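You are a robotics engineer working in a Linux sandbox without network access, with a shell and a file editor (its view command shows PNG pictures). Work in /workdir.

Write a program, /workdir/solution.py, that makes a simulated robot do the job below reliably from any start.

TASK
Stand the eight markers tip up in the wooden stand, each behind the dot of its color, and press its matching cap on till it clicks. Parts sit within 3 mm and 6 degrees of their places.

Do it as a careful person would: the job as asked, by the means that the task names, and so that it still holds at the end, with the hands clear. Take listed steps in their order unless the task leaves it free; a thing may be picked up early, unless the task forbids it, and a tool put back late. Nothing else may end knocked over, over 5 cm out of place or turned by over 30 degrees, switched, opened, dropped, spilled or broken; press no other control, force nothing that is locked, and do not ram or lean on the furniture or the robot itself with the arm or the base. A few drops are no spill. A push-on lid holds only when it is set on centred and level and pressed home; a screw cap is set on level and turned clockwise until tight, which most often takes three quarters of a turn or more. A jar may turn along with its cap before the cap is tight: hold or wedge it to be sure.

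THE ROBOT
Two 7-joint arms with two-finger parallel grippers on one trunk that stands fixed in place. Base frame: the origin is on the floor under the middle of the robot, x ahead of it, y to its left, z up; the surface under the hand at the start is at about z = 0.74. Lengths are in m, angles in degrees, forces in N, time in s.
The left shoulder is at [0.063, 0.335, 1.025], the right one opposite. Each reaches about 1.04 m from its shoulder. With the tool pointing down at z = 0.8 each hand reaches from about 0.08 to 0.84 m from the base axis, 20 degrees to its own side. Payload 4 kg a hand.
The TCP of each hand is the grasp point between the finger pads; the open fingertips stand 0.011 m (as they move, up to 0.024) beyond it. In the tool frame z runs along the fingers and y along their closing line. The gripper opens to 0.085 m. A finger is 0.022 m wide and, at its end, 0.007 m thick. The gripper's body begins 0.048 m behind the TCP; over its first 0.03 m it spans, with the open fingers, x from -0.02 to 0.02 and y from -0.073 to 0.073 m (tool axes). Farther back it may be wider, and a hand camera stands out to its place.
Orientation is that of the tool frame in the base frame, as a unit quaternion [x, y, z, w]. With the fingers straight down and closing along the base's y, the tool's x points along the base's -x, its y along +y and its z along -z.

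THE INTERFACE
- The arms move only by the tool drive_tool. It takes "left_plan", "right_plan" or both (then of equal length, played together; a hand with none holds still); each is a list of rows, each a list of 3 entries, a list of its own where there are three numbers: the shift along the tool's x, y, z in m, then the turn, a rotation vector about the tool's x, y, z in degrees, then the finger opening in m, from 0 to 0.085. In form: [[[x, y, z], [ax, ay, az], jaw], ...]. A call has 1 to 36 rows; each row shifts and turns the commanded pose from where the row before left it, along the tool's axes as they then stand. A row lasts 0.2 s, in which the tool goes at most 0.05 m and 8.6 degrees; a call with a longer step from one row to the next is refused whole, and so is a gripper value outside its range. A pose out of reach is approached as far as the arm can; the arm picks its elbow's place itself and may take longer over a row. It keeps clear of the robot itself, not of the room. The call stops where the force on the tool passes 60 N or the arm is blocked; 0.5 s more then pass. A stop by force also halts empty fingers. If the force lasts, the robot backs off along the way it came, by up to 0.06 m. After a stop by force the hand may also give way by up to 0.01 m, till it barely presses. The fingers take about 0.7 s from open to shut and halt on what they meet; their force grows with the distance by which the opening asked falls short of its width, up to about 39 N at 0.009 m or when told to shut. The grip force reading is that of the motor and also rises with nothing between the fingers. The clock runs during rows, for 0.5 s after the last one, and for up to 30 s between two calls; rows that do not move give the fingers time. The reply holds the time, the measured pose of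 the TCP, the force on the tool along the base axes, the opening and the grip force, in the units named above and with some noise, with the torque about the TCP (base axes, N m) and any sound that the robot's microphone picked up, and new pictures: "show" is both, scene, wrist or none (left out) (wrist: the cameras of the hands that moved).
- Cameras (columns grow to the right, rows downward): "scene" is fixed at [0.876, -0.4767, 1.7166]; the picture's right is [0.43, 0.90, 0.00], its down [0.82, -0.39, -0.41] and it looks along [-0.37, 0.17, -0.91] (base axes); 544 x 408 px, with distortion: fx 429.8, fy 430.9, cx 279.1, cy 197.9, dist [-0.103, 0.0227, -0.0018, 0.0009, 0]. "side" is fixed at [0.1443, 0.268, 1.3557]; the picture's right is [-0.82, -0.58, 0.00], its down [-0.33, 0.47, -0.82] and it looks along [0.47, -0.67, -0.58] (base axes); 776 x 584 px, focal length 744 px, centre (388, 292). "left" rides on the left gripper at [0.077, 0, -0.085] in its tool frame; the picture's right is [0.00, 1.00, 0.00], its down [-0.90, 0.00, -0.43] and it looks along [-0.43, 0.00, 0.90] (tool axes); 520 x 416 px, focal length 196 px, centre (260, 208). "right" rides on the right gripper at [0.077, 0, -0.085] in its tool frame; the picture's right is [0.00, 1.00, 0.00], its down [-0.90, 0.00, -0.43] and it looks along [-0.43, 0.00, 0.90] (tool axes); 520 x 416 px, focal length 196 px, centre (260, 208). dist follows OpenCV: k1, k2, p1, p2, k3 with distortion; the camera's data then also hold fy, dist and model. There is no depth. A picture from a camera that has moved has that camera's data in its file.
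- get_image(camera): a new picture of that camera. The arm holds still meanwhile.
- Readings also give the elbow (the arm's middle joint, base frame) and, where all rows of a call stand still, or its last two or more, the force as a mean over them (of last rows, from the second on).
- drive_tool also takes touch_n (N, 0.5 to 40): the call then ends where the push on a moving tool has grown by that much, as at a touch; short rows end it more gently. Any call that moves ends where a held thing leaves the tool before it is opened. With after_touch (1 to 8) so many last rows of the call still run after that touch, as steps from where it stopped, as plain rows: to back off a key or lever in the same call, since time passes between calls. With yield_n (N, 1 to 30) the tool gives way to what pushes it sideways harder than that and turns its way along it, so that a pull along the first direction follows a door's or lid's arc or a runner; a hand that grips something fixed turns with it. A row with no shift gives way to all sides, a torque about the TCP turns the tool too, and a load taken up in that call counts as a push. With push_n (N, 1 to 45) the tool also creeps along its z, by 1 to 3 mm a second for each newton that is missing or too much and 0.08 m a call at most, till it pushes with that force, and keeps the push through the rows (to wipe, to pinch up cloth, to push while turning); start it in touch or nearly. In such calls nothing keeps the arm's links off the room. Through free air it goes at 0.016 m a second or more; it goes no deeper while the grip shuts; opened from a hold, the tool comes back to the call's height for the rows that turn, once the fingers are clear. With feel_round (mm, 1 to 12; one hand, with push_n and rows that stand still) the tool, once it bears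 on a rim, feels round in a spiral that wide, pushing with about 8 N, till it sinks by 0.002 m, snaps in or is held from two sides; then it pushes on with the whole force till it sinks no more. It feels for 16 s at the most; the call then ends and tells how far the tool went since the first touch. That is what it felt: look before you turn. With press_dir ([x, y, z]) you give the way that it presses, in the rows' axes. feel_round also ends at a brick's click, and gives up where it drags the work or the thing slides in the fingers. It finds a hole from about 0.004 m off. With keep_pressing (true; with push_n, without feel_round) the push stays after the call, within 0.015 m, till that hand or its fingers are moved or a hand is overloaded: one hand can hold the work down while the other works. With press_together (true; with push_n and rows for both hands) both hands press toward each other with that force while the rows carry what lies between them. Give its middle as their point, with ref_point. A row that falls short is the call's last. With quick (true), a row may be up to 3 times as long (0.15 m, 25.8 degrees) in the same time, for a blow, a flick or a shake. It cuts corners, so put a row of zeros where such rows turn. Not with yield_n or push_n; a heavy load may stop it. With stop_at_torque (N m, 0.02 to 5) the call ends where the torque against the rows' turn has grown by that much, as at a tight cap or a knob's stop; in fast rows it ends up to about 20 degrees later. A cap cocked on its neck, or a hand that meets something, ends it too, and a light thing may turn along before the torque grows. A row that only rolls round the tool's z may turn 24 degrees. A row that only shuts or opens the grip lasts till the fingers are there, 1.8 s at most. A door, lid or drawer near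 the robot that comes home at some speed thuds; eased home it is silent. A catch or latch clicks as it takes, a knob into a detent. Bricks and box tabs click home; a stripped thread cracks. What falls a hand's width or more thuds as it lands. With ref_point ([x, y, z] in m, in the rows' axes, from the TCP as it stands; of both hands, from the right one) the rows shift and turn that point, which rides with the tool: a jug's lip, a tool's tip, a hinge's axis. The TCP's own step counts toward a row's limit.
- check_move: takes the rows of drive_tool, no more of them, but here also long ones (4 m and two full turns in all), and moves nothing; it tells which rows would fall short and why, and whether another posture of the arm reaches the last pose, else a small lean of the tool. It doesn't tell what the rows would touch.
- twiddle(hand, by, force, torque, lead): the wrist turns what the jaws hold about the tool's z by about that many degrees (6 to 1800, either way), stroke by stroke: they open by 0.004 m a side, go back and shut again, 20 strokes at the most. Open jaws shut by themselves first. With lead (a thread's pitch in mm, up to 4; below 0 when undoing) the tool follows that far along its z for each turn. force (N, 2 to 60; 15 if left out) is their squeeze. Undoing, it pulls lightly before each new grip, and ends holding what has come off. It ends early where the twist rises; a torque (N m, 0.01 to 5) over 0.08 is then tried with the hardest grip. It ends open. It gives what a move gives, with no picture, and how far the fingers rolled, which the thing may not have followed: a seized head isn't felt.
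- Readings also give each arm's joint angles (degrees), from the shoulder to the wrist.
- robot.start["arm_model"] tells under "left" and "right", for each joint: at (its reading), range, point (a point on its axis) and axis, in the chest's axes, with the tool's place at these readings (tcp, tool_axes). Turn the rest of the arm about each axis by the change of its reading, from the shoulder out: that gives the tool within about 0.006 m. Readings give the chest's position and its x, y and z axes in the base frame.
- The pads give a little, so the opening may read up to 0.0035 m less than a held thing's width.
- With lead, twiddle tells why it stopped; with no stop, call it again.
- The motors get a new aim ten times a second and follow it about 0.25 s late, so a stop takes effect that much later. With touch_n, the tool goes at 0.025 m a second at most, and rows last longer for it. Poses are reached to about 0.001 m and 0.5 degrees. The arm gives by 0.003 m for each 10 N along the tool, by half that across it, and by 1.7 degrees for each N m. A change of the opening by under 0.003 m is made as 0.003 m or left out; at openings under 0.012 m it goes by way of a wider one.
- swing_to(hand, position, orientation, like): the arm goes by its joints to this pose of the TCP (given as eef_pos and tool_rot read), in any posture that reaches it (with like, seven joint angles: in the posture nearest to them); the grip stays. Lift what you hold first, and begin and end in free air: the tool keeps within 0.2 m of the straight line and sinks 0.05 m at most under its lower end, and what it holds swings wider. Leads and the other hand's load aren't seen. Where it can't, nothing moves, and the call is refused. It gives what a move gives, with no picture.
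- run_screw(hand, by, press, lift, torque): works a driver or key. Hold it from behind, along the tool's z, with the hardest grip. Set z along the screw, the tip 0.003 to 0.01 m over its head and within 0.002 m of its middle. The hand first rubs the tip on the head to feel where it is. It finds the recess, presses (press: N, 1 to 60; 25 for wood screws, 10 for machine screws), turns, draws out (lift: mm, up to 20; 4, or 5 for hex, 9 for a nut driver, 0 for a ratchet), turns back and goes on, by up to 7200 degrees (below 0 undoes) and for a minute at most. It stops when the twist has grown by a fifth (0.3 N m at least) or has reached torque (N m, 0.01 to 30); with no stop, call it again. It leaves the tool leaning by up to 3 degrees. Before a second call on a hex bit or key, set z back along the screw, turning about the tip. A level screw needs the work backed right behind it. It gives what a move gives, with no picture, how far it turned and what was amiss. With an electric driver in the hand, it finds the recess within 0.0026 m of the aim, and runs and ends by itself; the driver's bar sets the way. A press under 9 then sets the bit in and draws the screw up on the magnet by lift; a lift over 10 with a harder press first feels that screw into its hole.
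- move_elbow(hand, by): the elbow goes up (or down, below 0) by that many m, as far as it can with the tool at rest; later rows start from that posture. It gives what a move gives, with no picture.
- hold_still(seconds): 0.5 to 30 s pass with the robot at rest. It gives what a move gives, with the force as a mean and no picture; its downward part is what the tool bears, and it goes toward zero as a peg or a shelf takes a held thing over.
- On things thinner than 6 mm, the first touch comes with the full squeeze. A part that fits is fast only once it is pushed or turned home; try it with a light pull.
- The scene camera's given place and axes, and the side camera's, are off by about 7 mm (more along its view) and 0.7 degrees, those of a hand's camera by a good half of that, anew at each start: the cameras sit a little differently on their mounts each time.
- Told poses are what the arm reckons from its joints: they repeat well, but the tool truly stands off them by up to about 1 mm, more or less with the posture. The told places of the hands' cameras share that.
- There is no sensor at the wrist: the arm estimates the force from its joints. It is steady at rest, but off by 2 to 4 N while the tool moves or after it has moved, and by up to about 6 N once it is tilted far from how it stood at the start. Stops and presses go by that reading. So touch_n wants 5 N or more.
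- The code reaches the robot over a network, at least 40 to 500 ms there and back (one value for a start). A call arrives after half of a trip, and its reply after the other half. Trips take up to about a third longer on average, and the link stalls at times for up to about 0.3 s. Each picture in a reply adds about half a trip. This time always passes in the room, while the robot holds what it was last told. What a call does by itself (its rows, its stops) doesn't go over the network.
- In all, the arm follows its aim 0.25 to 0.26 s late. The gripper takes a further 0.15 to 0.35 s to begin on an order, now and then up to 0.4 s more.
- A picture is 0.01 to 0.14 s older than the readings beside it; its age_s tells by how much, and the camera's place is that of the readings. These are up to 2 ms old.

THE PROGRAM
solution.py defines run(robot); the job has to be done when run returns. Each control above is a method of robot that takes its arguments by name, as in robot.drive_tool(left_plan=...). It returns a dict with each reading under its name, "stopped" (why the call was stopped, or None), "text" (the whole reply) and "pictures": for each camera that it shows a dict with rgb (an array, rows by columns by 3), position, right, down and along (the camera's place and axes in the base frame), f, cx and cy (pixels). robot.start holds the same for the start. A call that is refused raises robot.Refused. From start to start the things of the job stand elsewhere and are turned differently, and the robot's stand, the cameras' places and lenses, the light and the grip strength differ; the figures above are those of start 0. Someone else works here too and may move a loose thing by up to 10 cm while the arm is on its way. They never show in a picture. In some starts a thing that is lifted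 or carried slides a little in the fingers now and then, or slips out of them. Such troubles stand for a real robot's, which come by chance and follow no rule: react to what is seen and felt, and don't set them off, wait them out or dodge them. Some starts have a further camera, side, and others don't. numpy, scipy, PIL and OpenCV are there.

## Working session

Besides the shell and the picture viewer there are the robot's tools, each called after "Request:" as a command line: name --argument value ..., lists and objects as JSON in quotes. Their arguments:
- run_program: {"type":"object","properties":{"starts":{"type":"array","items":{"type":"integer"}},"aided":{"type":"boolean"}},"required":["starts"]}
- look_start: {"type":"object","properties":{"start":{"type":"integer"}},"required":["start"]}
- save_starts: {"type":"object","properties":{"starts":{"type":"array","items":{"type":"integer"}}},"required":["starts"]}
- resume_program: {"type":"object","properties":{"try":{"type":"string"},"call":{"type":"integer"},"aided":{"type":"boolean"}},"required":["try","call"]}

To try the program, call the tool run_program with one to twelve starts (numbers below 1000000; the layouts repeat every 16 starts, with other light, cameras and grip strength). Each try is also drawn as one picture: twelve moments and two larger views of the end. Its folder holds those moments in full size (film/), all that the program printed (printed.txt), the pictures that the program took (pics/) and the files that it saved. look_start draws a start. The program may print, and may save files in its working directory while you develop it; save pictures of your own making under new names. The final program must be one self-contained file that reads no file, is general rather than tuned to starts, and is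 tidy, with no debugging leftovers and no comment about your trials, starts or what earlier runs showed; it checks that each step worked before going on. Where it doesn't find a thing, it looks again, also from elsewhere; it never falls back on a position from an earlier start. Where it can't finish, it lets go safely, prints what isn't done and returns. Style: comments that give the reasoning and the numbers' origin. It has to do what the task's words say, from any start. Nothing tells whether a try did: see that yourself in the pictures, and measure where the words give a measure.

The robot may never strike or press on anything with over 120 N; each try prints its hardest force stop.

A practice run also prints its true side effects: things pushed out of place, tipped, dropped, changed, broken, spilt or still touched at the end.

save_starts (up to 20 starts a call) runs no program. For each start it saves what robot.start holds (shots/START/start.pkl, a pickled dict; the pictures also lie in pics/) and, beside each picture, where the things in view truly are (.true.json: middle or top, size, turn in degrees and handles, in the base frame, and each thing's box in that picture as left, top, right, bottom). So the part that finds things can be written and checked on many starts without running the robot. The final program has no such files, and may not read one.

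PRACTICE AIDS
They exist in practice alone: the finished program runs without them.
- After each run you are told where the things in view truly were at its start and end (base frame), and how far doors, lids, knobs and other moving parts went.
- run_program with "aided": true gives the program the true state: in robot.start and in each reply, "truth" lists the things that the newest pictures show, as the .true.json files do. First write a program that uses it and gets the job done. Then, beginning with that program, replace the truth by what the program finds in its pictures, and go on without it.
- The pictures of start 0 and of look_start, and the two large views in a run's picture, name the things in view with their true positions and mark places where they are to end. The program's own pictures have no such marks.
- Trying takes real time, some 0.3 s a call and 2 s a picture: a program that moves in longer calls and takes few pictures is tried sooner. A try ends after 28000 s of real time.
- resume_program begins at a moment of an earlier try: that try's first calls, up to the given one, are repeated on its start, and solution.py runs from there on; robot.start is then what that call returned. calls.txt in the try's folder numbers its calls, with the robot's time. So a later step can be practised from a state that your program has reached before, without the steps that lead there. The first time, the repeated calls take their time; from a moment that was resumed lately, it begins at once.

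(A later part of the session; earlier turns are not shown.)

View /workdir/v/m_scene0.png

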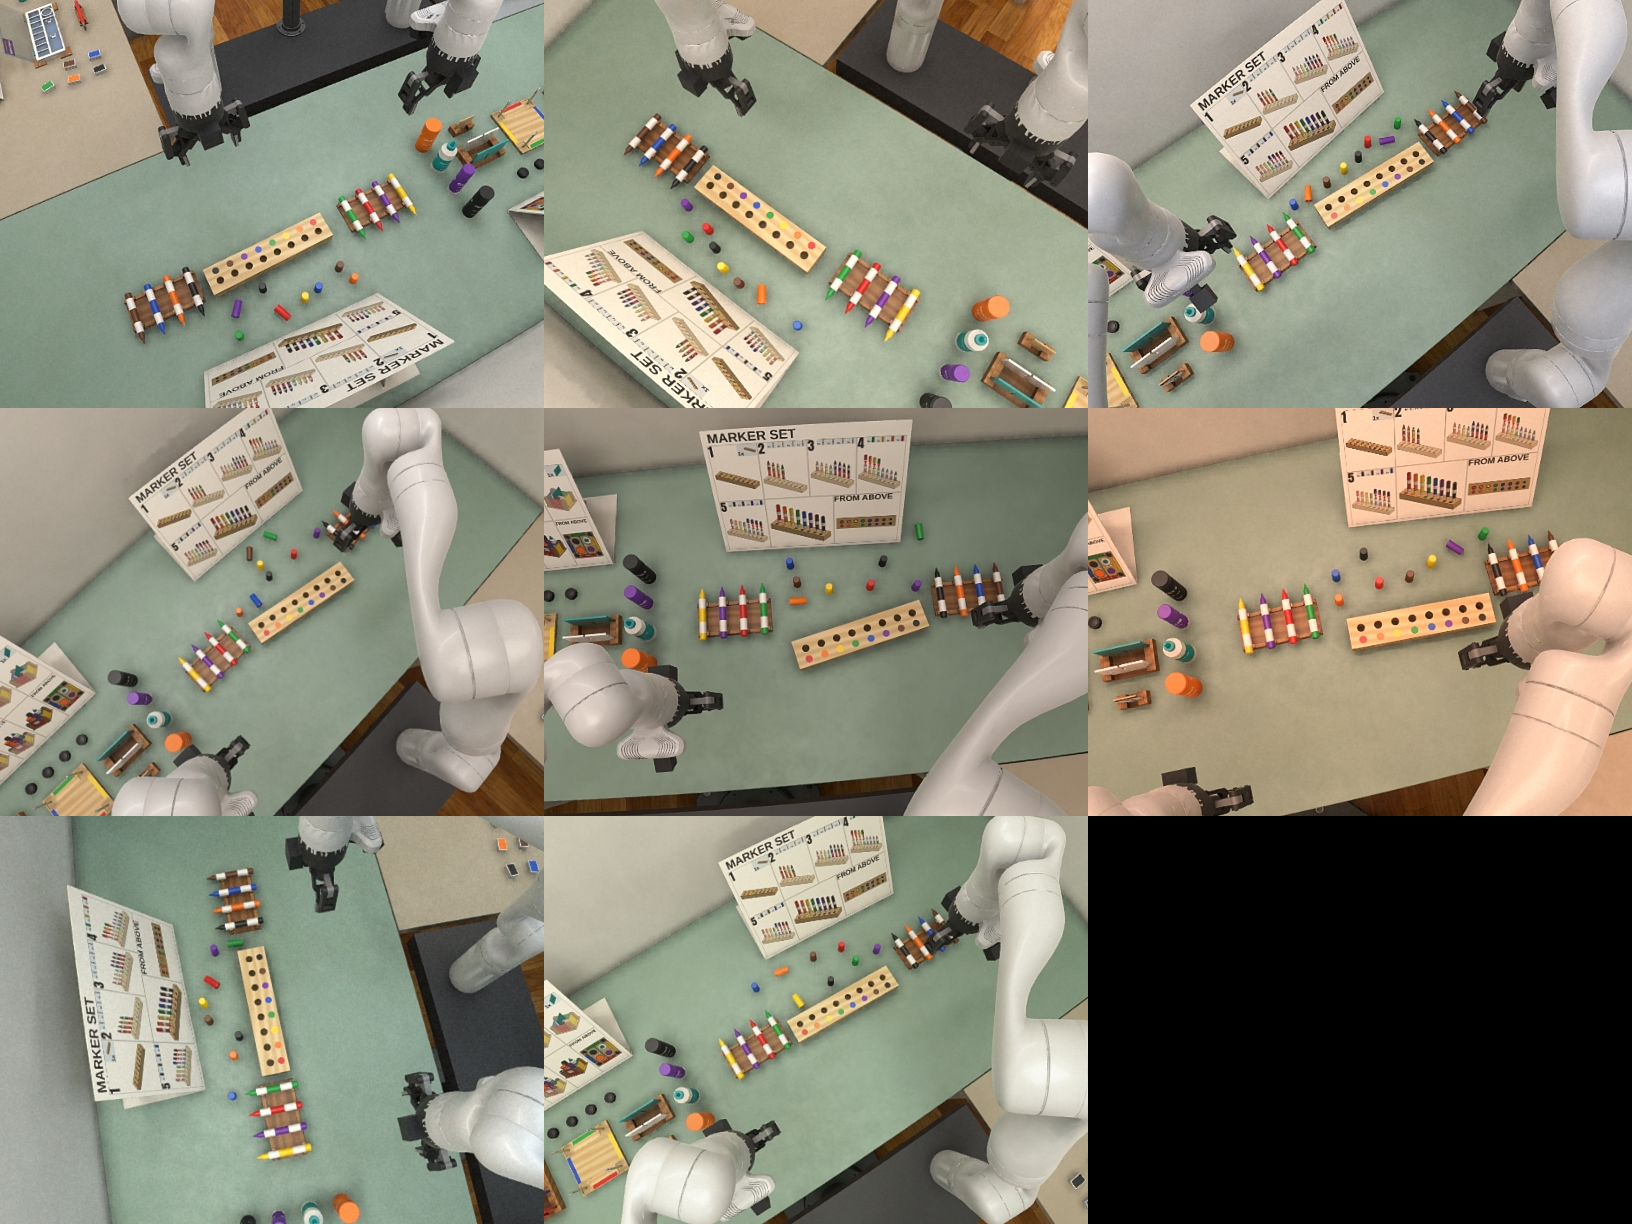

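View /workdir/v/m_scene1.png

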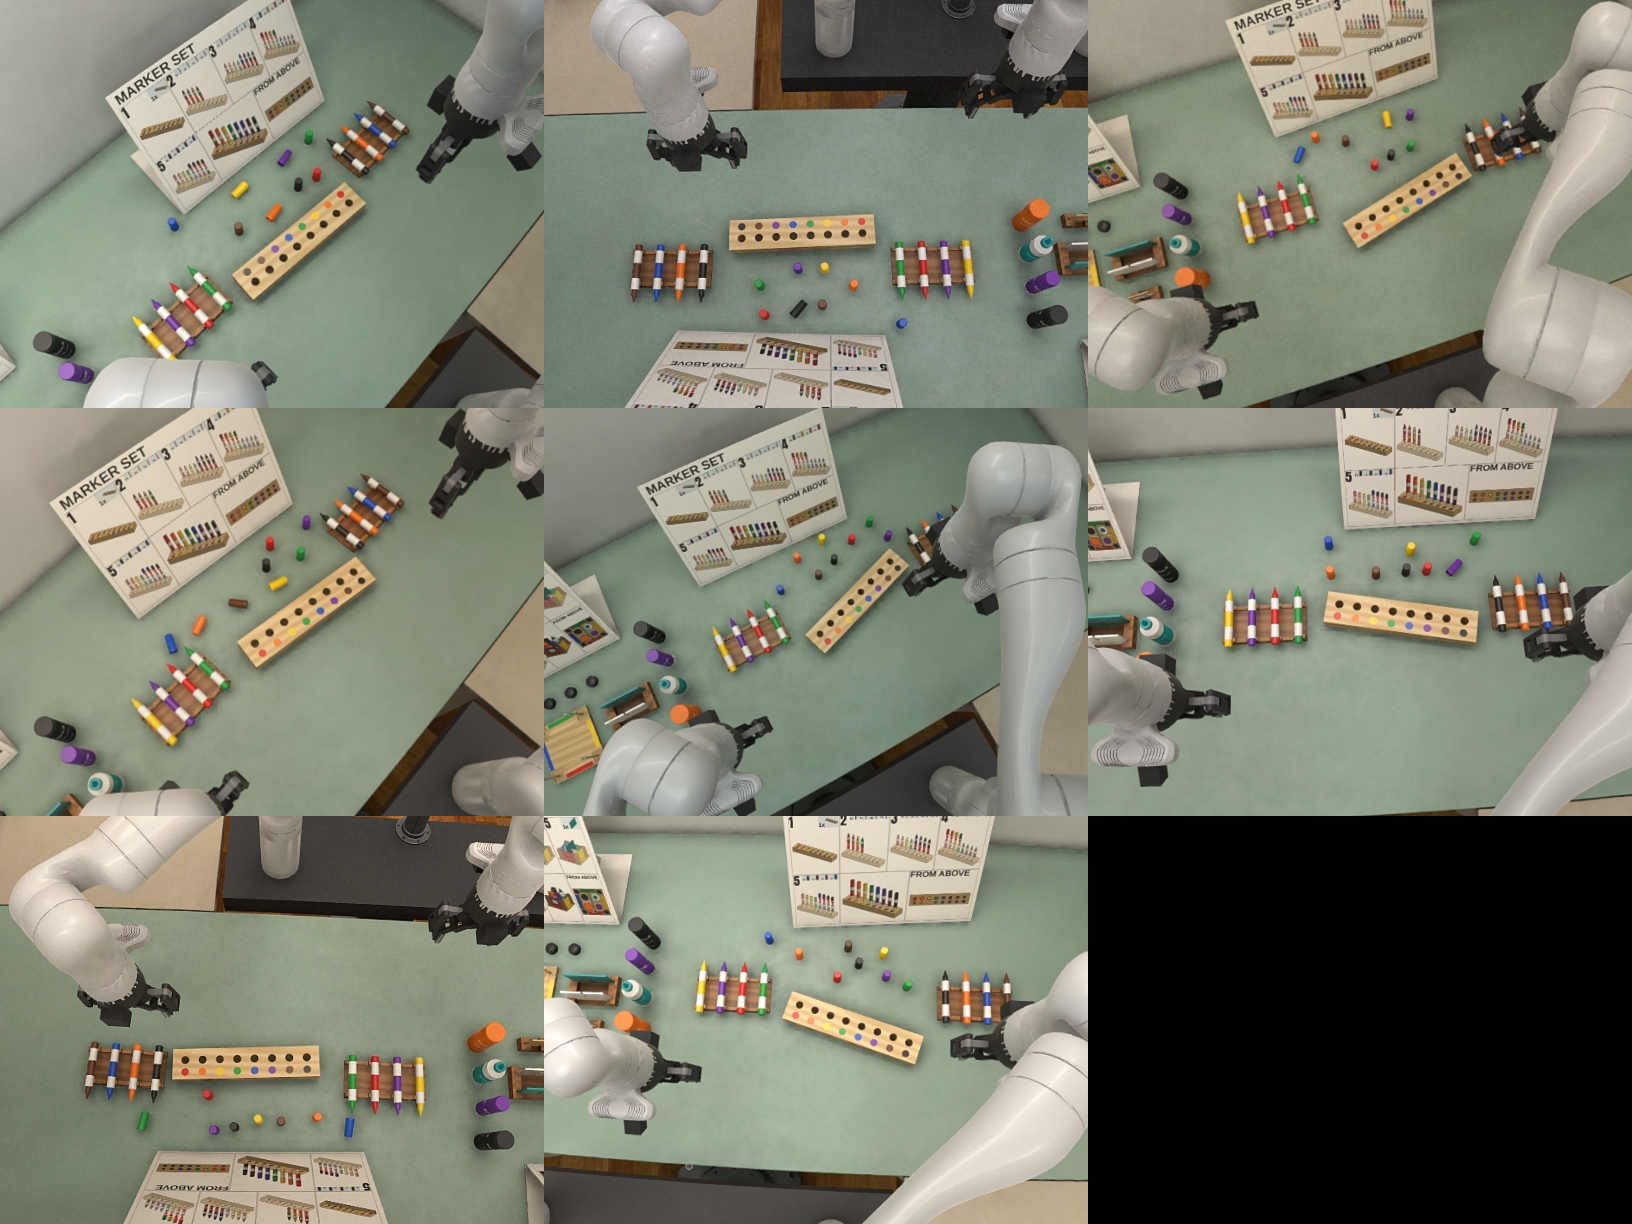

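View /workdir/v/m_right0.png

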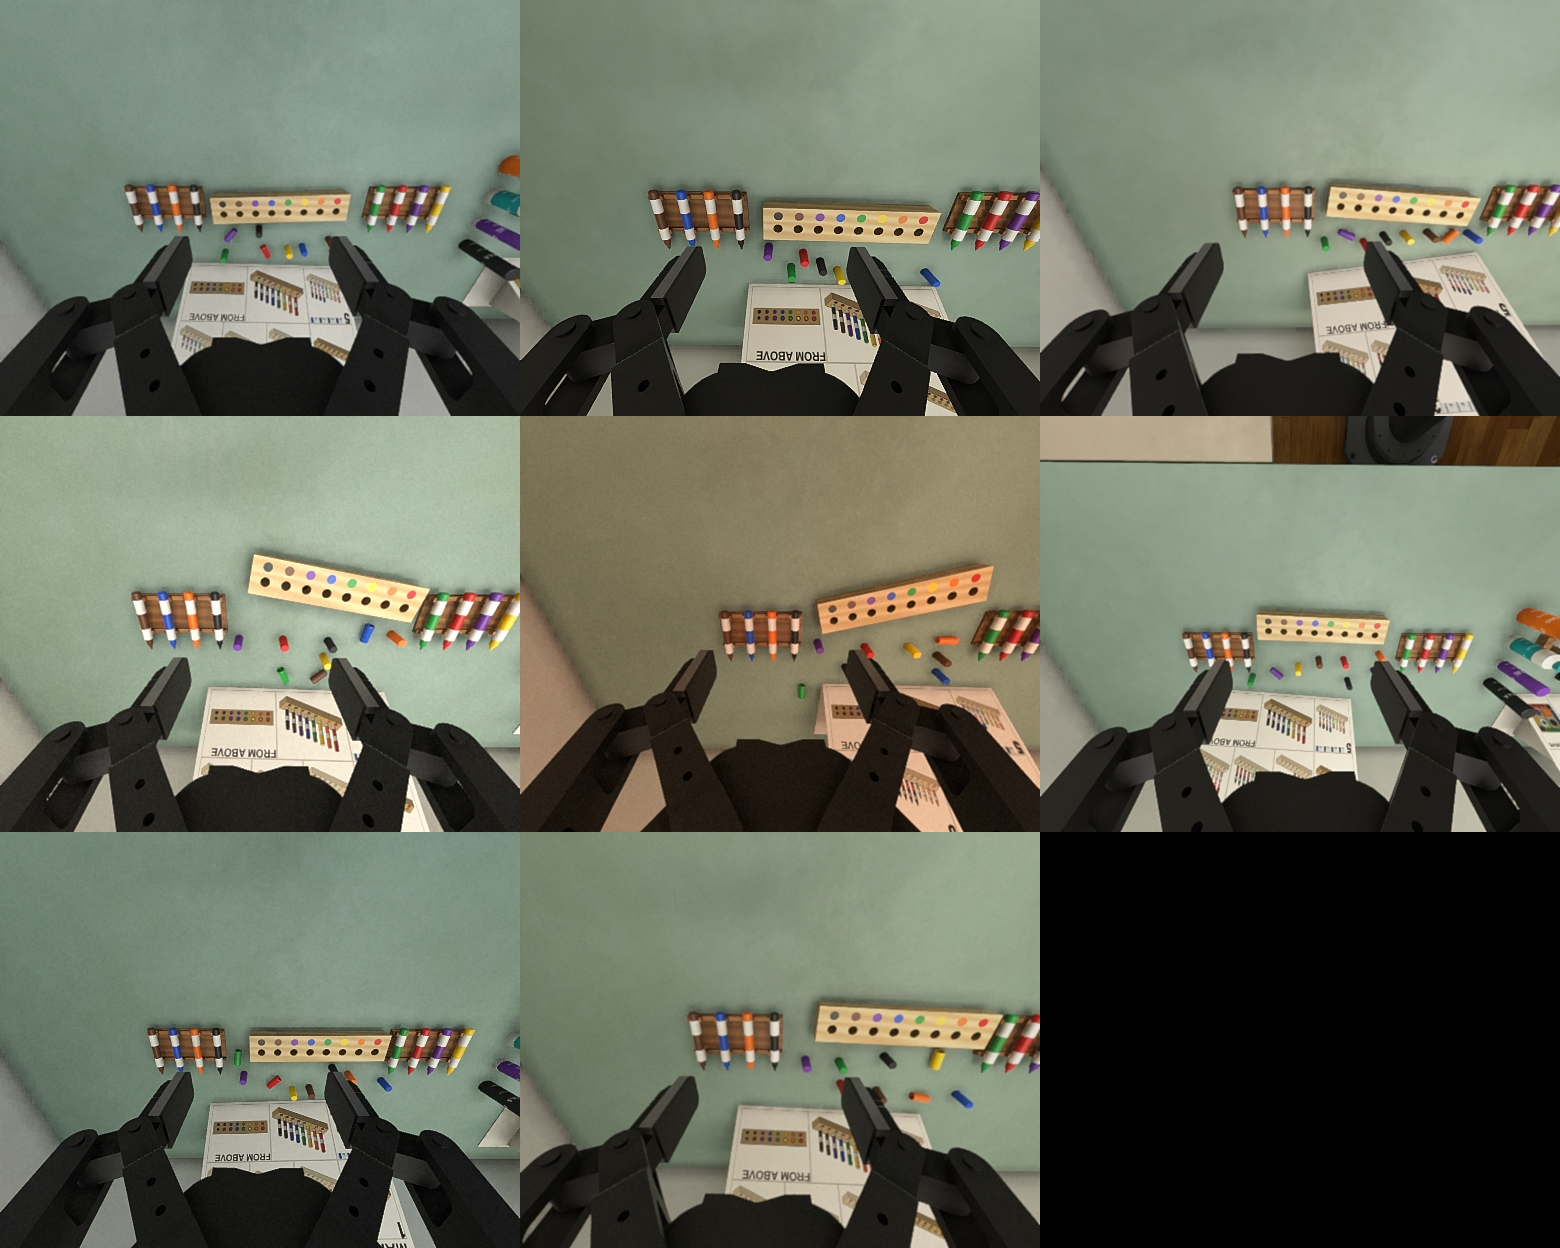

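```bash
cd /workdir; python3 -c "
from PIL import Image
for c,name in (('side','side'),):
  for h in range(4):
    ims=[Image.open(f'shots/{s}/pics/000_{c}.png') for s in range(4*h,4*h+4)]
    w,hh=max(i.size[0] for i in ims),max(i.size[1] for i in ims)
    M=Image.new('RGB',(w*2,hh*2))
    for i,im in enumerate(ims): M.paste(im,((i%2)*w,(i//2)*hh))
    M.save(f'v/m_{name}{h}.png')
import pickle
for s in range(16):
    d=pickle.load(open(f'shots/{s}/start.pkl','rb'))
    for c,p in d['pictures'].items():
        print(s,c,p['rgb'].shape,p['position'],p['along'],p['f'],p['cx'],p['cy'],p.get('fy'),p.get('dist'),p.get('model'))
"
```

```text
0 scene (408, 544, 3) [ 0.876  -0.4767  1.7166] [-0.3713  0.1749 -0.9119] 429.8 279.1 197.9 430.9 [-0.103   0.0227 -0.0018  0.0009  0.    ] radial
0 right (416, 520, 3) [ 0.3895 -0.4173  1.162 ] [ 0.4297  0.0012 -0.903 ] 196.5 260.0 208.0 None None None
0 left (416, 520, 3) [ 0.4661 -0.014   1.1604] [ 0.4276  0.0016 -0.904 ] 196.5 260.0 208.0 None None None
0 side (584, 776, 3) [0.1443 0.268  1.3557] [ 0.4691 -0.6666 -0.5793] 743.6 388.0 292.0 None None None
1 scene (408, 544, 3) [ 0.7559 -0.1106  1.7206] [-0.2648 -0.1819 -0.947 ] 473.4 279.1 197.9 474.6 [-0.103   0.0227 -0.0018  0.0009  0.    ] radial
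1 right (416, 520, 3) [ 0.4166 -0.4892  1.0752] [ 0.4301 -0.0018 -0.9029] 196.5 260.0 208.0 None None None
1 left (416, 520, 3) [ 0.298  -0.0346  1.1699] [ 0.4293 -0.0014 -0.9032] 196.5 260.0 208.0 None None None
1 side (584, 776, 3) [ 0.1128 -0.2221  2.0449] [ 0.3987 -0.0854 -0.9131] 802.3 388.0 292.0 None None None
2 scene (408, 544, 3) [ 0.2901 -0.1291  1.7077] [ 0.2586 -0.2022 -0.9446] 423.4 279.1 197.9 424.5 [-0.103   0.0227 -0.0018  0.0009  0.    ] radial
2 right (416, 520, 3) [ 0.4014 -0.5845  1.1347] [ 0.4297  0.0012 -0.9029] 196.5 260.0 208.0 None None None
2 left (416, 520, 3) [0.4659 0.005  1.1592] [ 4.300e-01 -7.000e-04 -9.029e-01] 196.5 260.0 208.0 None None None
2 side (584, 776, 3) [0.7189 0.5758 1.6646] [-0.1689 -0.7097 -0.6839] 802.3 388.0 292.0 None None None
3 scene (408, 544, 3) [ 0.3689 -0.155   1.7529] [ 0.1805 -0.1809 -0.9668] 385.2 279.1 197.9 386.2 [-0.103   0.0227 -0.0018  0.0009  0.    ] radial
3 right (416, 520, 3) [ 0.4306 -0.5301  1.0997] [ 4.309e-01  1.000e-04 -9.024e-01] 196.5 260.0 208.0 None None None
3 left (416, 520, 3) [ 0.2991 -0.0087  1.1324] [ 0.4315 -0.0017 -0.9021] 196.5 260.0 208.0 None None None
3 side (584, 776, 3) [0.6557 0.2917 1.4598] [-0.1768 -0.6864 -0.7054] 723.2 388.0 292.0 None None None
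4 scene (408, 544, 3) [ 0.3258 -0.2791  1.7566] [ 0.2453 -0.0224 -0.9692] 444.6 279.1 197.9 445.7 [-0.103   0.0227 -0.0018  0.0009  0.    ] radial
4 right (416, 520, 3) [ 0.3882 -0.5902  1.111 ] [ 4.286e-01 -4.000e-04 -9.035e-01] 196.5 260.0 208.0 None None None
4 left (416, 520, 3) [ 0.297  -0.0408  1.077 ] [ 4.287e-01  5.000e-04 -9.034e-01] 196.5 260.0 208.0 None None None
4 side (584, 776, 3) [ 0.0196 -0.853   1.4181] [ 0.5625  0.5576 -0.6105] 748.5 388.0 292.0 None None None
5 scene (408, 544, 3) [ 0.4149 -0.2213  1.7906] [ 0.2396 -0.0558 -0.9693] 503.2 279.1 197.9 504.5 [-0.103   0.0227 -0.0018  0.0009  0.    ] radial
5 right (416, 520, 3) [ 0.4072 -0.4284  1.1802] [ 0.4327 -0.0022 -0.9016] 196.5 260.0 208.0 None None None
5 left (416, 520, 3) [0.2979 0.0326 1.1039] [ 0.4309 -0.002  -0.9023] 196.5 260.0 208.0 None None None
5 side (584, 776, 3) [0.4581 0.4065 1.3926] [ 0.1426 -0.783  -0.6055] 722.8 388.0 292.0 None None None
6 scene (408, 544, 3) [ 0.5995 -0.0932  1.7289] [-0.0501 -0.2319 -0.9714] 426.3 279.1 197.9 427.4 [-0.103   0.0227 -0.0018  0.0009  0.    ] radial
6 right (416, 520, 3) [ 0.3739 -0.4658  1.149 ] [ 0.433  -0.0015 -0.9014] 196.5 260.0 208.0 None None None
6 left (416, 520, 3) [ 0.2967 -0.0419  1.1141] [ 4.317e-01 -7.000e-04 -9.020e-01] 196.5 260.0 208.0 None None None
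6 side (584, 776, 3) [ 0.1891 -0.8944  1.4838] [ 0.3813  0.5988 -0.7043] 642.0 388.0 292.0 None None None
7 scene (408, 544, 3) [ 0.3676 -0.1654  1.7439] [ 0.1942 -0.1215 -0.9734] 383.2 279.1 197.9 384.2 [-0.103   0.0227 -0.0018  0.0009  0.    ] radial
7 right (416, 520, 3) [ 0.4276 -0.557   1.0896] [ 4.317e-01 -1.000e-04 -9.020e-01] 196.5 260.0 208.0 None None None
7 left (416, 520, 3) [0.2985 0.0055 1.1191] [ 4.310e-01 -2.000e-04 -9.023e-01] 196.5 260.0 208.0 None None None
7 side (584, 776, 3) [ 0.7201 -0.8203  1.6209] [-0.1278  0.5175 -0.8461] 523.6 388.0 292.0 None None None
8 scene (408, 544, 3) [ 0.3336 -0.0778  1.7135] [ 0.2819 -0.2893 -0.9148] 498.7 279.1 197.9 500.0 [-0.103   0.0227 -0.0018  0.0009  0.    ] radial
8 right (416, 520, 3) [ 0.3254 -0.4912  1.1803] [ 0.431   0.002  -0.9023] 196.5 260.0 208.0 None None None
8 left (416, 520, 3) [ 0.2972 -0.0357  1.1781] [ 0.4312  0.0014 -0.9023] 196.5 260.0 208.0 None None None
8 side (584, 776, 3) [ 0.0968 -0.9435  1.3866] [ 0.4846  0.6452 -0.5906] 723.2 388.0 292.0 None None None
9 scene (408, 544, 3) [ 0.8281 -0.369   1.7402] [-0.3496  0.0057 -0.9369] 479.3 279.1 197.9 480.6 [-0.103   0.0227 -0.0018  0.0009  0.    ] radial
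9 right (416, 520, 3) [ 0.433  -0.5522  1.1038] [ 0.4302 -0.0014 -0.9027] 196.5 260.0 208.0 None None None
9 left (416, 520, 3) [ 0.3758 -0.0809  1.16  ] [ 0.4296 -0.0017 -0.903 ] 196.5 260.0 208.0 None None None
9 side (584, 776, 3) [ 0.351  -0.8836  1.6258] [ 0.2301  0.5238 -0.8202] 605.8 388.0 292.0 None None None
10 scene (408, 544, 3) [ 0.3435 -0.2084  1.7566] [ 0.2238 -0.0719 -0.972 ] 449.9 279.1 197.9 451.1 [-0.103   0.0227 -0.0018  0.0009  0.    ] radial
10 right (416, 520, 3) [ 0.4296 -0.5551  1.1105] [ 0.4322 -0.0011 -0.9018] 196.5 260.0 208.0 None None None
10 left (416, 520, 3) [0.2987 0.0154 1.1121] [ 0.4325 -0.0014 -0.9017] 196.5 260.0 208.0 None None None
10 side (584, 776, 3) [ 0.0712 -0.9424  1.3541] [ 0.5207  0.6436 -0.561 ] 738.0 388.0 292.0 None None None
11 scene (408, 544, 3) [ 0.3337 -0.0766  1.7265] [ 0.2382 -0.2586 -0.9362] 508.5 279.1 197.9 509.8 [-0.103   0.0227 -0.0018  0.0009  0.    ] radial
11 right (416, 520, 3) [ 0.3409 -0.5598  1.1791] [ 4.299e-01 -3.000e-04 -9.029e-01] 196.5 260.0 208.0 None None None
11 left (416, 520, 3) [0.2991 0.0107 1.1067] [ 4.309e-01 -2.000e-04 -9.025e-01] 196.5 260.0 208.0 None None None
11 side (584, 776, 3) [ 0.0121 -0.8879  1.3762] [ 0.5714  0.5933 -0.567 ] 746.4 388.0 292.0 None None None
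12 scene (408, 544, 3) [ 0.356  -0.1508  1.7406] [ 0.2085 -0.1111 -0.9717] 414.2 279.1 197.9 415.3 [-0.103   0.0227 -0.0018  0.0009  0.    ] radial
12 right (416, 520, 3) [ 0.3774 -0.4307  1.1651] [ 0.4315  0.002  -0.9021] 196.5 260.0 208.0 None None None
12 left (416, 520, 3) [ 0.2991 -0.003   1.1315] [ 4.306e-01  1.000e-04 -9.026e-01] 196.5 260.0 208.0 None None None
12 side (584, 776, 3) [ 0.8418 -0.8274  1.5694] [-0.286   0.5343 -0.7955] 529.9 388.0 292.0 None None None
13 scene (408, 544, 3) [ 0.2922 -0.288   1.7377] [ 0.3048 -0.0189 -0.9522] 506.9 279.1 197.9 508.3 [-0.103   0.0227 -0.0018  0.0009  0.    ] radial
13 right (416, 520, 3) [ 0.3479 -0.564   1.1424] [ 0.4312 -0.0012 -0.9023] 196.5 260.0 208.0 None None None
13 left (416, 520, 3) [ 0.2978 -0.0335  1.1313] [ 0.4312 -0.0012 -0.9023] 196.5 260.0 208.0 None None None
13 side (584, 776, 3) [0.8367 0.0784 1.6019] [-0.35   -0.4311 -0.8317] 623.9 388.0 292.0 None None None
14 scene (408, 544, 3) [ 0.7492 -0.303   1.748 ] [-0.288  -0.0169 -0.9575] 481.6 279.1 197.9 482.9 [-0.103   0.0227 -0.0018  0.0009  0.    ] radial
14 right (416, 520, 3) [ 0.4489 -0.537   1.0918] [ 4.316e-01 -6.000e-04 -9.021e-01] 196.5 260.0 208.0 None None None
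14 left (416, 520, 3) [ 0.2991 -0.0037  1.1052] [ 0.432  -0.0012 -0.9019] 196.5 260.0 208.0 None None None
14 side (584, 776, 3) [ 0.0625 -0.9443  1.337 ] [ 0.5326  0.6484 -0.5439] 748.2 388.0 292.0 None None None
15 scene (408, 544, 3) [ 0.3224 -0.3098  1.7612] [ 0.2256  0.0081 -0.9742] 460.7 279.1 197.9 461.9 [-0.103   0.0227 -0.0018  0.0009  0.    ] radial
15 right (416, 520, 3) [ 0.3457 -0.5554  1.1504] [ 4.295e-01 -4.000e-04 -9.031e-01] 196.5 260.0 208.0 None None None
15 left (416, 520, 3) [ 0.2973 -0.0341  1.0718] [ 0.4294  0.     -0.9031] 196.5 260.0 208.0 None None None
15 side (584, 776, 3) [0.8398 0.2824 1.8976] [-0.2439 -0.4867 -0.8388] 802.3 388.0 292.0 None None None
```

View /workdir/v/m_side0.png

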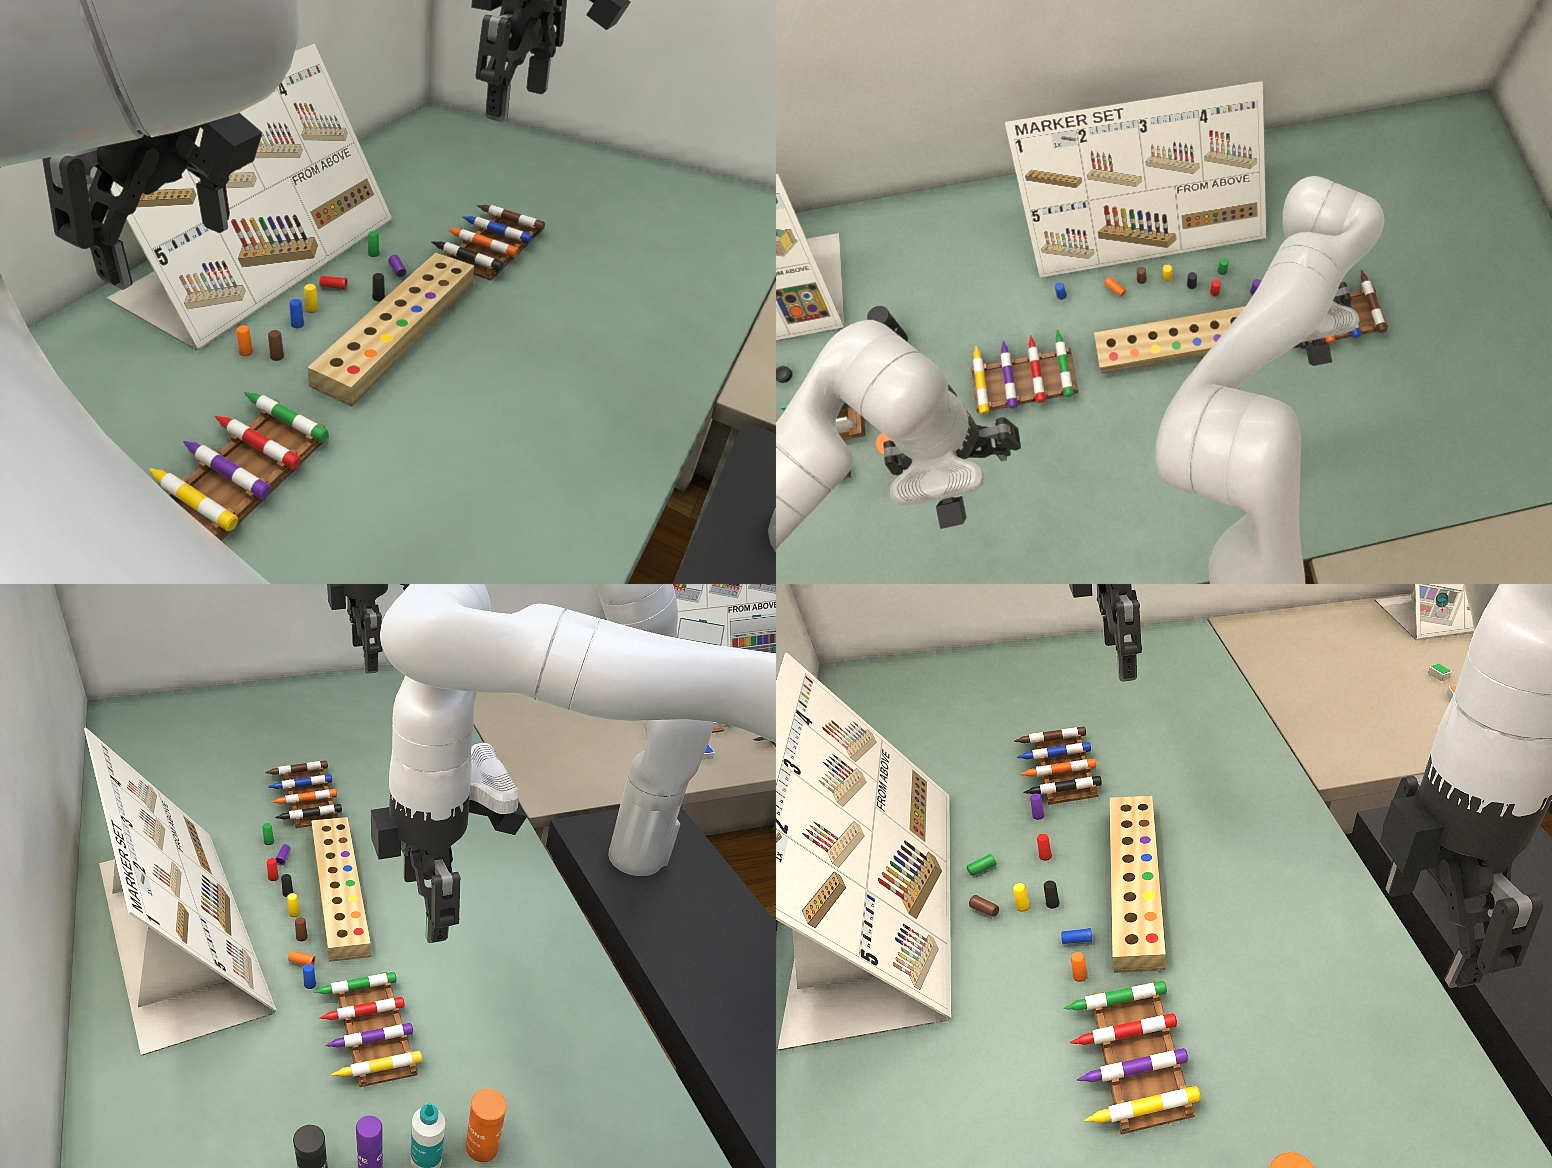

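View /workdir/v/m_side1.png

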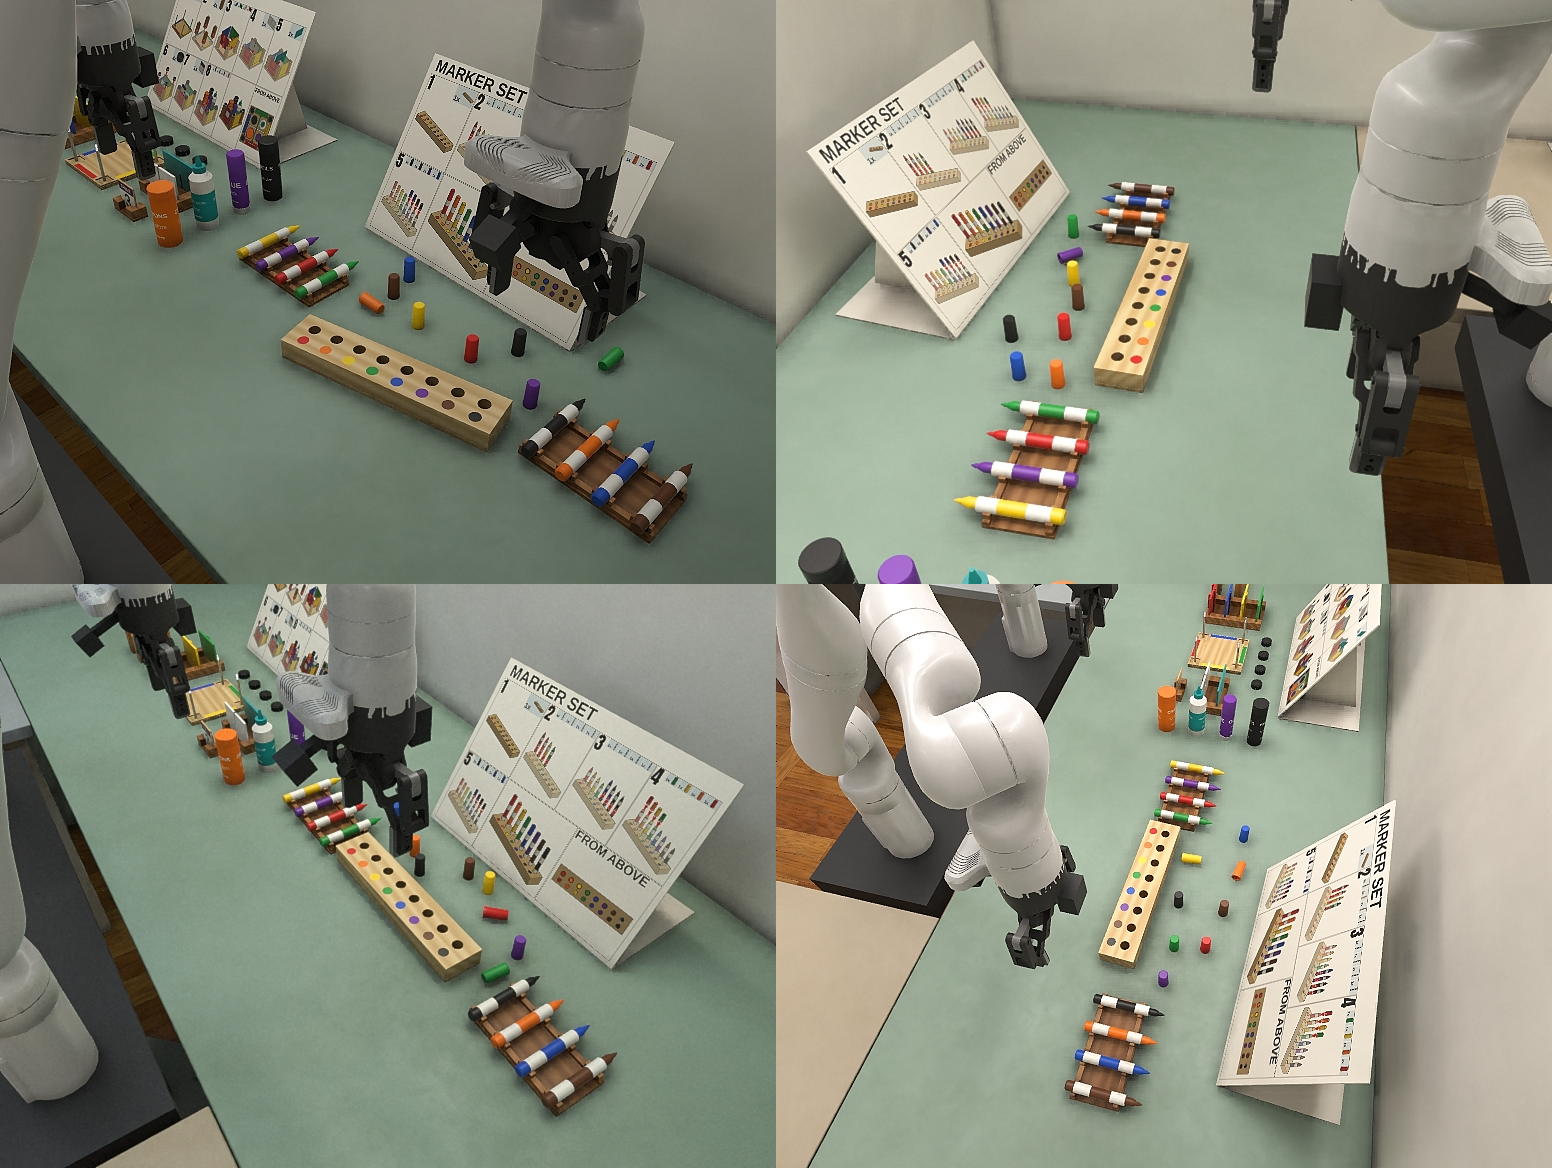

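```bash
cd /workdir; mkdir -p exp; cat > exp/base.py <<'E'
import numpy as np, pickle, time
from scipy.spatial.transform import Rotation as Rot
def pose(r,h):
    return np.array(r[h+'_eef_pos']), Rot.from_quat(r[h+'_tool_rot']).as_matrix()
def tool(yaw=0,lean=0,roll=0):
    # lean>0: the fingers point forward (along yaw); roll 0: camera on the robot's side
    return (Rot.from_euler('z',yaw,degrees=True)*Rot.from_euler('y',180-lean,degrees=True)*Rot.from_euler('z',roll,degrees=True)).as_matrix()
def rows(p0,R0,p1,R1,jaw,step=0.04,ang=8):
    rv=Rot.from_matrix(R0.T@R1).as_rotvec()
    n=max(1,int(np.ceil(max(np.linalg.norm(p1-p0)/step,np.degrees(np.linalg.norm(rv))/ang))))
    out=[];R=R0
    for i in range(n):
        out.append([(R.T@((p1-p0)/n)).tolist(),np.degrees(rv/n).tolist(),float(jaw)])
        R=R@Rot.from_rotvec(rv/n).as_matrix()
    return out
class B:
    def __init__(s,robot):
        s.robot=robot; s.r=robot.start; s.jaw={'left':0.085,'right':0.085}; s.log=[]
    def go(s,h,p,R,jaw=None,step=0.04,ang=8,**kw):
        if jaw is not None: s.jaw[h]=jaw
        p=np.array(p,float)
        rr=rows(*pose(s.r,h),p,R,s.jaw[h],step,ang)
        for i in range(0,len(rr),36):
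            s.r=s.robot.drive_tool(**{h+'_plan':rr[i:i+36]},**kw)
        q,Q=pose(s.r,h)
        print('go',h,np.round(p,4),'err mm',np.round((q-p)*1e3,1),'deg',np.round(np.degrees(Rot.from_matrix(Q@R.T).as_rotvec()),2),s.r['stopped'],s.r[h+'_joint angles'],'F',s.r[h+'_contact_force'],'w',s.r[h+'_gripper_width'],s.r[h+'_grasp_force'],'t',s.r['time_s'])
        return s.r
    def grip(s,h,jaw):
        s.jaw[h]=jaw
        s.r=s.robot.drive_tool(**{h+'_plan':[[[0,0,0],[0,0,0],jaw]]})
        print('grip',jaw,s.r[h+'_gripper_width'],s.r[h+'_grasp_force'],s.r['stopped'],s.r['time_s'])
    def shot(s,cam,tag):
        r=s.robot.get_image(camera=cam)
        s.log.append((tag,cam,r,s.r))
        pickle.dump(s.log,open('log.pkl','wb'))
        return r
E
cat exp/base.py > solution.py; cat >> solution.py <<'E'
def run(robot):
    b=B(robot)
    t=time.time()
    r=b.go('left',[0.35,0.15,1.08],tool()); print(r['text']); print([k for k in r])
    b.go('right',[0.58,-0.37,0.92],tool())
    r=b.shot('right','stand'); print(r['text']); print([k for k in r])
    b.go('right',[0.63,-0.43,0.82],tool()); b.shot('right','stand')
    b.go('right',[0.63,-0.31,0.82],tool()); b.shot('right','stand')
    b.go('right',[0.63,-0.09,0.80],tool()); b.shot('right','rackL')
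    b.go('right',[0.63,-0.37,0.86],tool()); 
    b.go('right',[0.63,-0.63,0.80],tool()); b.shot('right','rackR')
    b.go('right',[0.70,-0.45,0.82],tool()); b.shot('right','caps')
    b.go('right',[0.70,-0.30,0.82],tool()); b.shot('right','caps')
    b.go('right',[0.62,-0.37,0.86],tool(0,40)); b.shot('right','lean'); b.shot('side','lean')
    b.go('right',[0.62,-0.37,0.86],tool(60,30)); b.shot('right','lean'); b.shot('side','lean')
    b.go('right',[0.62,-0.37,0.86],tool(-60,30)); b.shot('right','lean'); b.shot('side','lean')
    b.go('right',[0.45,-0.25,0.95],tool(0,0)); 
    b.go('left',[0.38,0.0,1.05],tool(-90,65)); b.shot('left','hand');b.shot('side','hand')
    b.grip('right',0.02); b.shot('left','hand'); b.shot('right','hand')
    b.go('right',[0.45,-0.25,0.95],tool(90,0));  b.shot('left','hand');b.shot('side','hand')
    b.grip('right',0.085); b.shot('left','hand')
    print(robot.check_move(right_plan=[[[0,0,-0.5],[0,0,0],0.085]])['text'])
    print('real',time.time()-t)
E
```

```text
(no output)
```

Request:
run_program --starts '[0]'

```text
start 0: the program ran to its end; ended at 56 s after 38 calls; force stops 0; side effects: none; picture: runs/002_start0/film.png
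truly, at the start (base frame, m): marker stand middle [0.585, -0.375, 0.756], turned -88.0 degrees; red marker middle [0.593, -0.108, 0.76], turned -90.0 degrees; orange marker middle [0.593, -0.611, 0.76], turned -90.0 degrees; yellow marker middle [0.593, -0.014, 0.76], turned -90.0 degrees; green marker middle [0.593, -0.155, 0.76], turned -90.0 degrees; blue marker middle [0.593, -0.658, 0.76], turned -90.0 degrees; purple marker middle [0.593, -0.061, 0.76], turned -90.0 degrees; brown marker middle [0.593, -0.705, 0.76], turned -90.0 degrees; black marker middle [0.593, -0.564, 0.76], turned -90.0 degrees; red marker cap middle [0.719, -0.404, 0.749], turned 23.0 degrees; orange marker cap middle [0.722, -0.226, 0.759], turned -78.0 degrees; yellow marker cap middle [0.711, -0.346, 0.759], turned -92.0 degrees; green marker cap middle [0.724, -0.511, 0.759], turned -72.0 degrees; blue marker cap middle [0.705, -0.308, 0.759], turned -109.0 degrees; purple marker cap middle [0.667, -0.492, 0.749], turned 142.0 degrees; brown marker cap middle [0.683, -0.242, 0.759], turned -108.0 degrees
truly, at the end (base frame, m): marker stand middle [0.585, -0.375, 0.756], turned -88.0 degrees; red marker middle [0.593, -0.108, 0.76], turned -90.0 degrees; orange marker middle [0.593, -0.611, 0.76], turned -90.0 degrees; yellow marker middle [0.593, -0.014, 0.76], turned -90.0 degrees; green marker middle [0.593, -0.155, 0.76], turned -90.0 degrees; blue marker middle [0.593, -0.658, 0.76], turned -90.0 degrees; purple marker middle [0.593, -0.061, 0.76], turned -90.0 degrees; brown marker middle [0.593, -0.705, 0.76], turned -90.0 degrees; black marker middle [0.593, -0.564, 0.76], turned -90.0 degrees; red marker cap middle [0.719, -0.404, 0.749], turned 23.0 degrees;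 orange marker cap middle [0.722, -0.226, 0.759], turned -78.0 degrees; yellow marker cap middle [0.711, -0.346, 0.759], turned -92.0 degrees; green marker cap middle [0.724, -0.511, 0.759], turned -72.0 degrees; blue marker cap middle [0.705, -0.308, 0.759], turned -109.0 degrees; purple marker cap middle [0.667, -0.492, 0.749], turned 142.0 degrees; brown marker cap middle [0.683, -0.242, 0.759], turned -108.0 degrees
 -1.5, -0.7] w 0.0853 0.1 t 4.3
taken
['stopped', 'text', 'taken', 'pictures']
go right [ 0.63 -0.43  0.82] err mm [0.  0.2 0.4] deg [0. 0. 0.] None [11.2, 54.0, 42.6, 75.7, -37.4, 64.5, -144.5] F [-1.2, -0.6, -0.4] w 0.0853 0.1 t 6.2
go right [ 0.63 -0.31  0.82] err mm [-0.2 -0.1  0.1] deg [-0.23 -0.11 -0.11] None [24.1, 53.1, 43.2, 78.2, -37.5, 63.2, -155.8] F [-0.1, -3.1, -0.1] w 0.0853 0.1 t 8.0
go right [ 0.63 -0.09  0.8 ] err mm [-0.1  1.   1. ] deg [-0.11 -0.11 -0.  ] None [44.6, 62.6, 51.5, 65.8, -47.0, 71.5, -175.8] F [-1.1, -1.2, -1.0] w 0.0853 0.0 t 10.3
go right [ 0.63 -0.37  0.86] err mm [ 0.6  1.2 -2.5] deg [0.34 0.34 0.11] None [21.2, 53.4, 52.4, 75.2, -42.3, 71.7, -147.0] F [-1.3, -1.3, 0.6] w 0.0853 0.0 t 13.8
go right [ 0.63 -0.63  0.8 ] err mm [ 0.1 -1.9  0. ] deg [0.23 0.   0.11] None [-9.8, 64.8, 48.5, 57.2, -44.9, 74.3, -129.1] F [-0.1, -2.4, -0.8] w 0.0853 0.0 t 16.7
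go right [ 0.7  -0.45  0.82] err mm [-1.  -1.6  0.2] deg [ 0.   -0.11 -0.11] None [7.1, 64.2, 50.0, 54.7, -45.0, 77.1, -147.4] F [-1.9, -1.4, 1.4] w 0.0853 0.1 t 19.6
go right [ 0.7  -0.3   0.82] err mm [ 0.3  1.5 -0.4] deg [-0.11 -0.11 -0.11] None [22.1, 63.4, 51.1, 57.9, -45.7, 76.1, -159.4] F [-0.4, -1.6, -1.4] w 0.0853 0.0 t 21.7
go right [ 0.62 -0.37  0.86] err mm [ 0.8  0.3 -0.9] deg [0.11 0.23 0.04] None [25.0, 39.0, 44.9, 122.5, -119.1, 32.5, -65.2] F [-0.8, -1.5, -0.5] w 0.0853 0.0 t 25.7
go right [ 0.62 -0.37  0.86] err mm [0.5 0.6 1.5] deg [-0.24 -0.4   0.01] None [3.3, 46.0, 39.2, 91.8, -65.1, 67.4, -56.9] F [-1.5, 0.2, -0.2] w 0.0853 0.1 t 29.6
go right [ 0.62 -0.37  0.86] err mm [-0.3  0.1 -0.4] deg [ 0.17 -0.13 11.27] None [49.7, 90.6, 112.7, 102.6, -88.0, 82.4, -175.5] F [-1.8, -2.8, 0.6] w 0.0853 0.2 t 35.3
go right [ 0.45 -0.25  0.95] err mm [-0.4 -0.5  0.9] deg [-0.11  0.34  0.23] None [61.1, 61.6, 108.5, 104.9, -57.2, 98.6, -128.7] F [1.5, -1.1, -2.0] w 0.0853 0.0 t 38.7
go left [0.38 0.   1.05] err mm [-0.2 -0.1  0.1] deg [-0.11 -0.38 -0.14] None [-28.6, 91.9, -125.5, 122.5, 80.1, 55.9, 171.6] F [1.6, -0.6, -0.5] w 0.0853 0.0 t 45.8
grip 0.02 0.0203 0.1 None 48.6
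go right [ 0.45 -0.25  0.95] err mm [ 0.7  0.6 -0.8] deg [-0.    0.16  0.08] None [63.8, 45.7, 91.7, 105.2, -46.4, 80.7, -51.5] F [-0.4, -0.6, 1.0] w 0.0203 0.0 t 52.5
grip 0.085 0.0853 0.0 None 55.0
right hand would fall short: row 1 (row 1: joint 6 at its end (1 is at the shoulder); short by 0.187 m and 0.0 degrees; no clear posture reaches the last pose from here)
real 40.824469566345215
```

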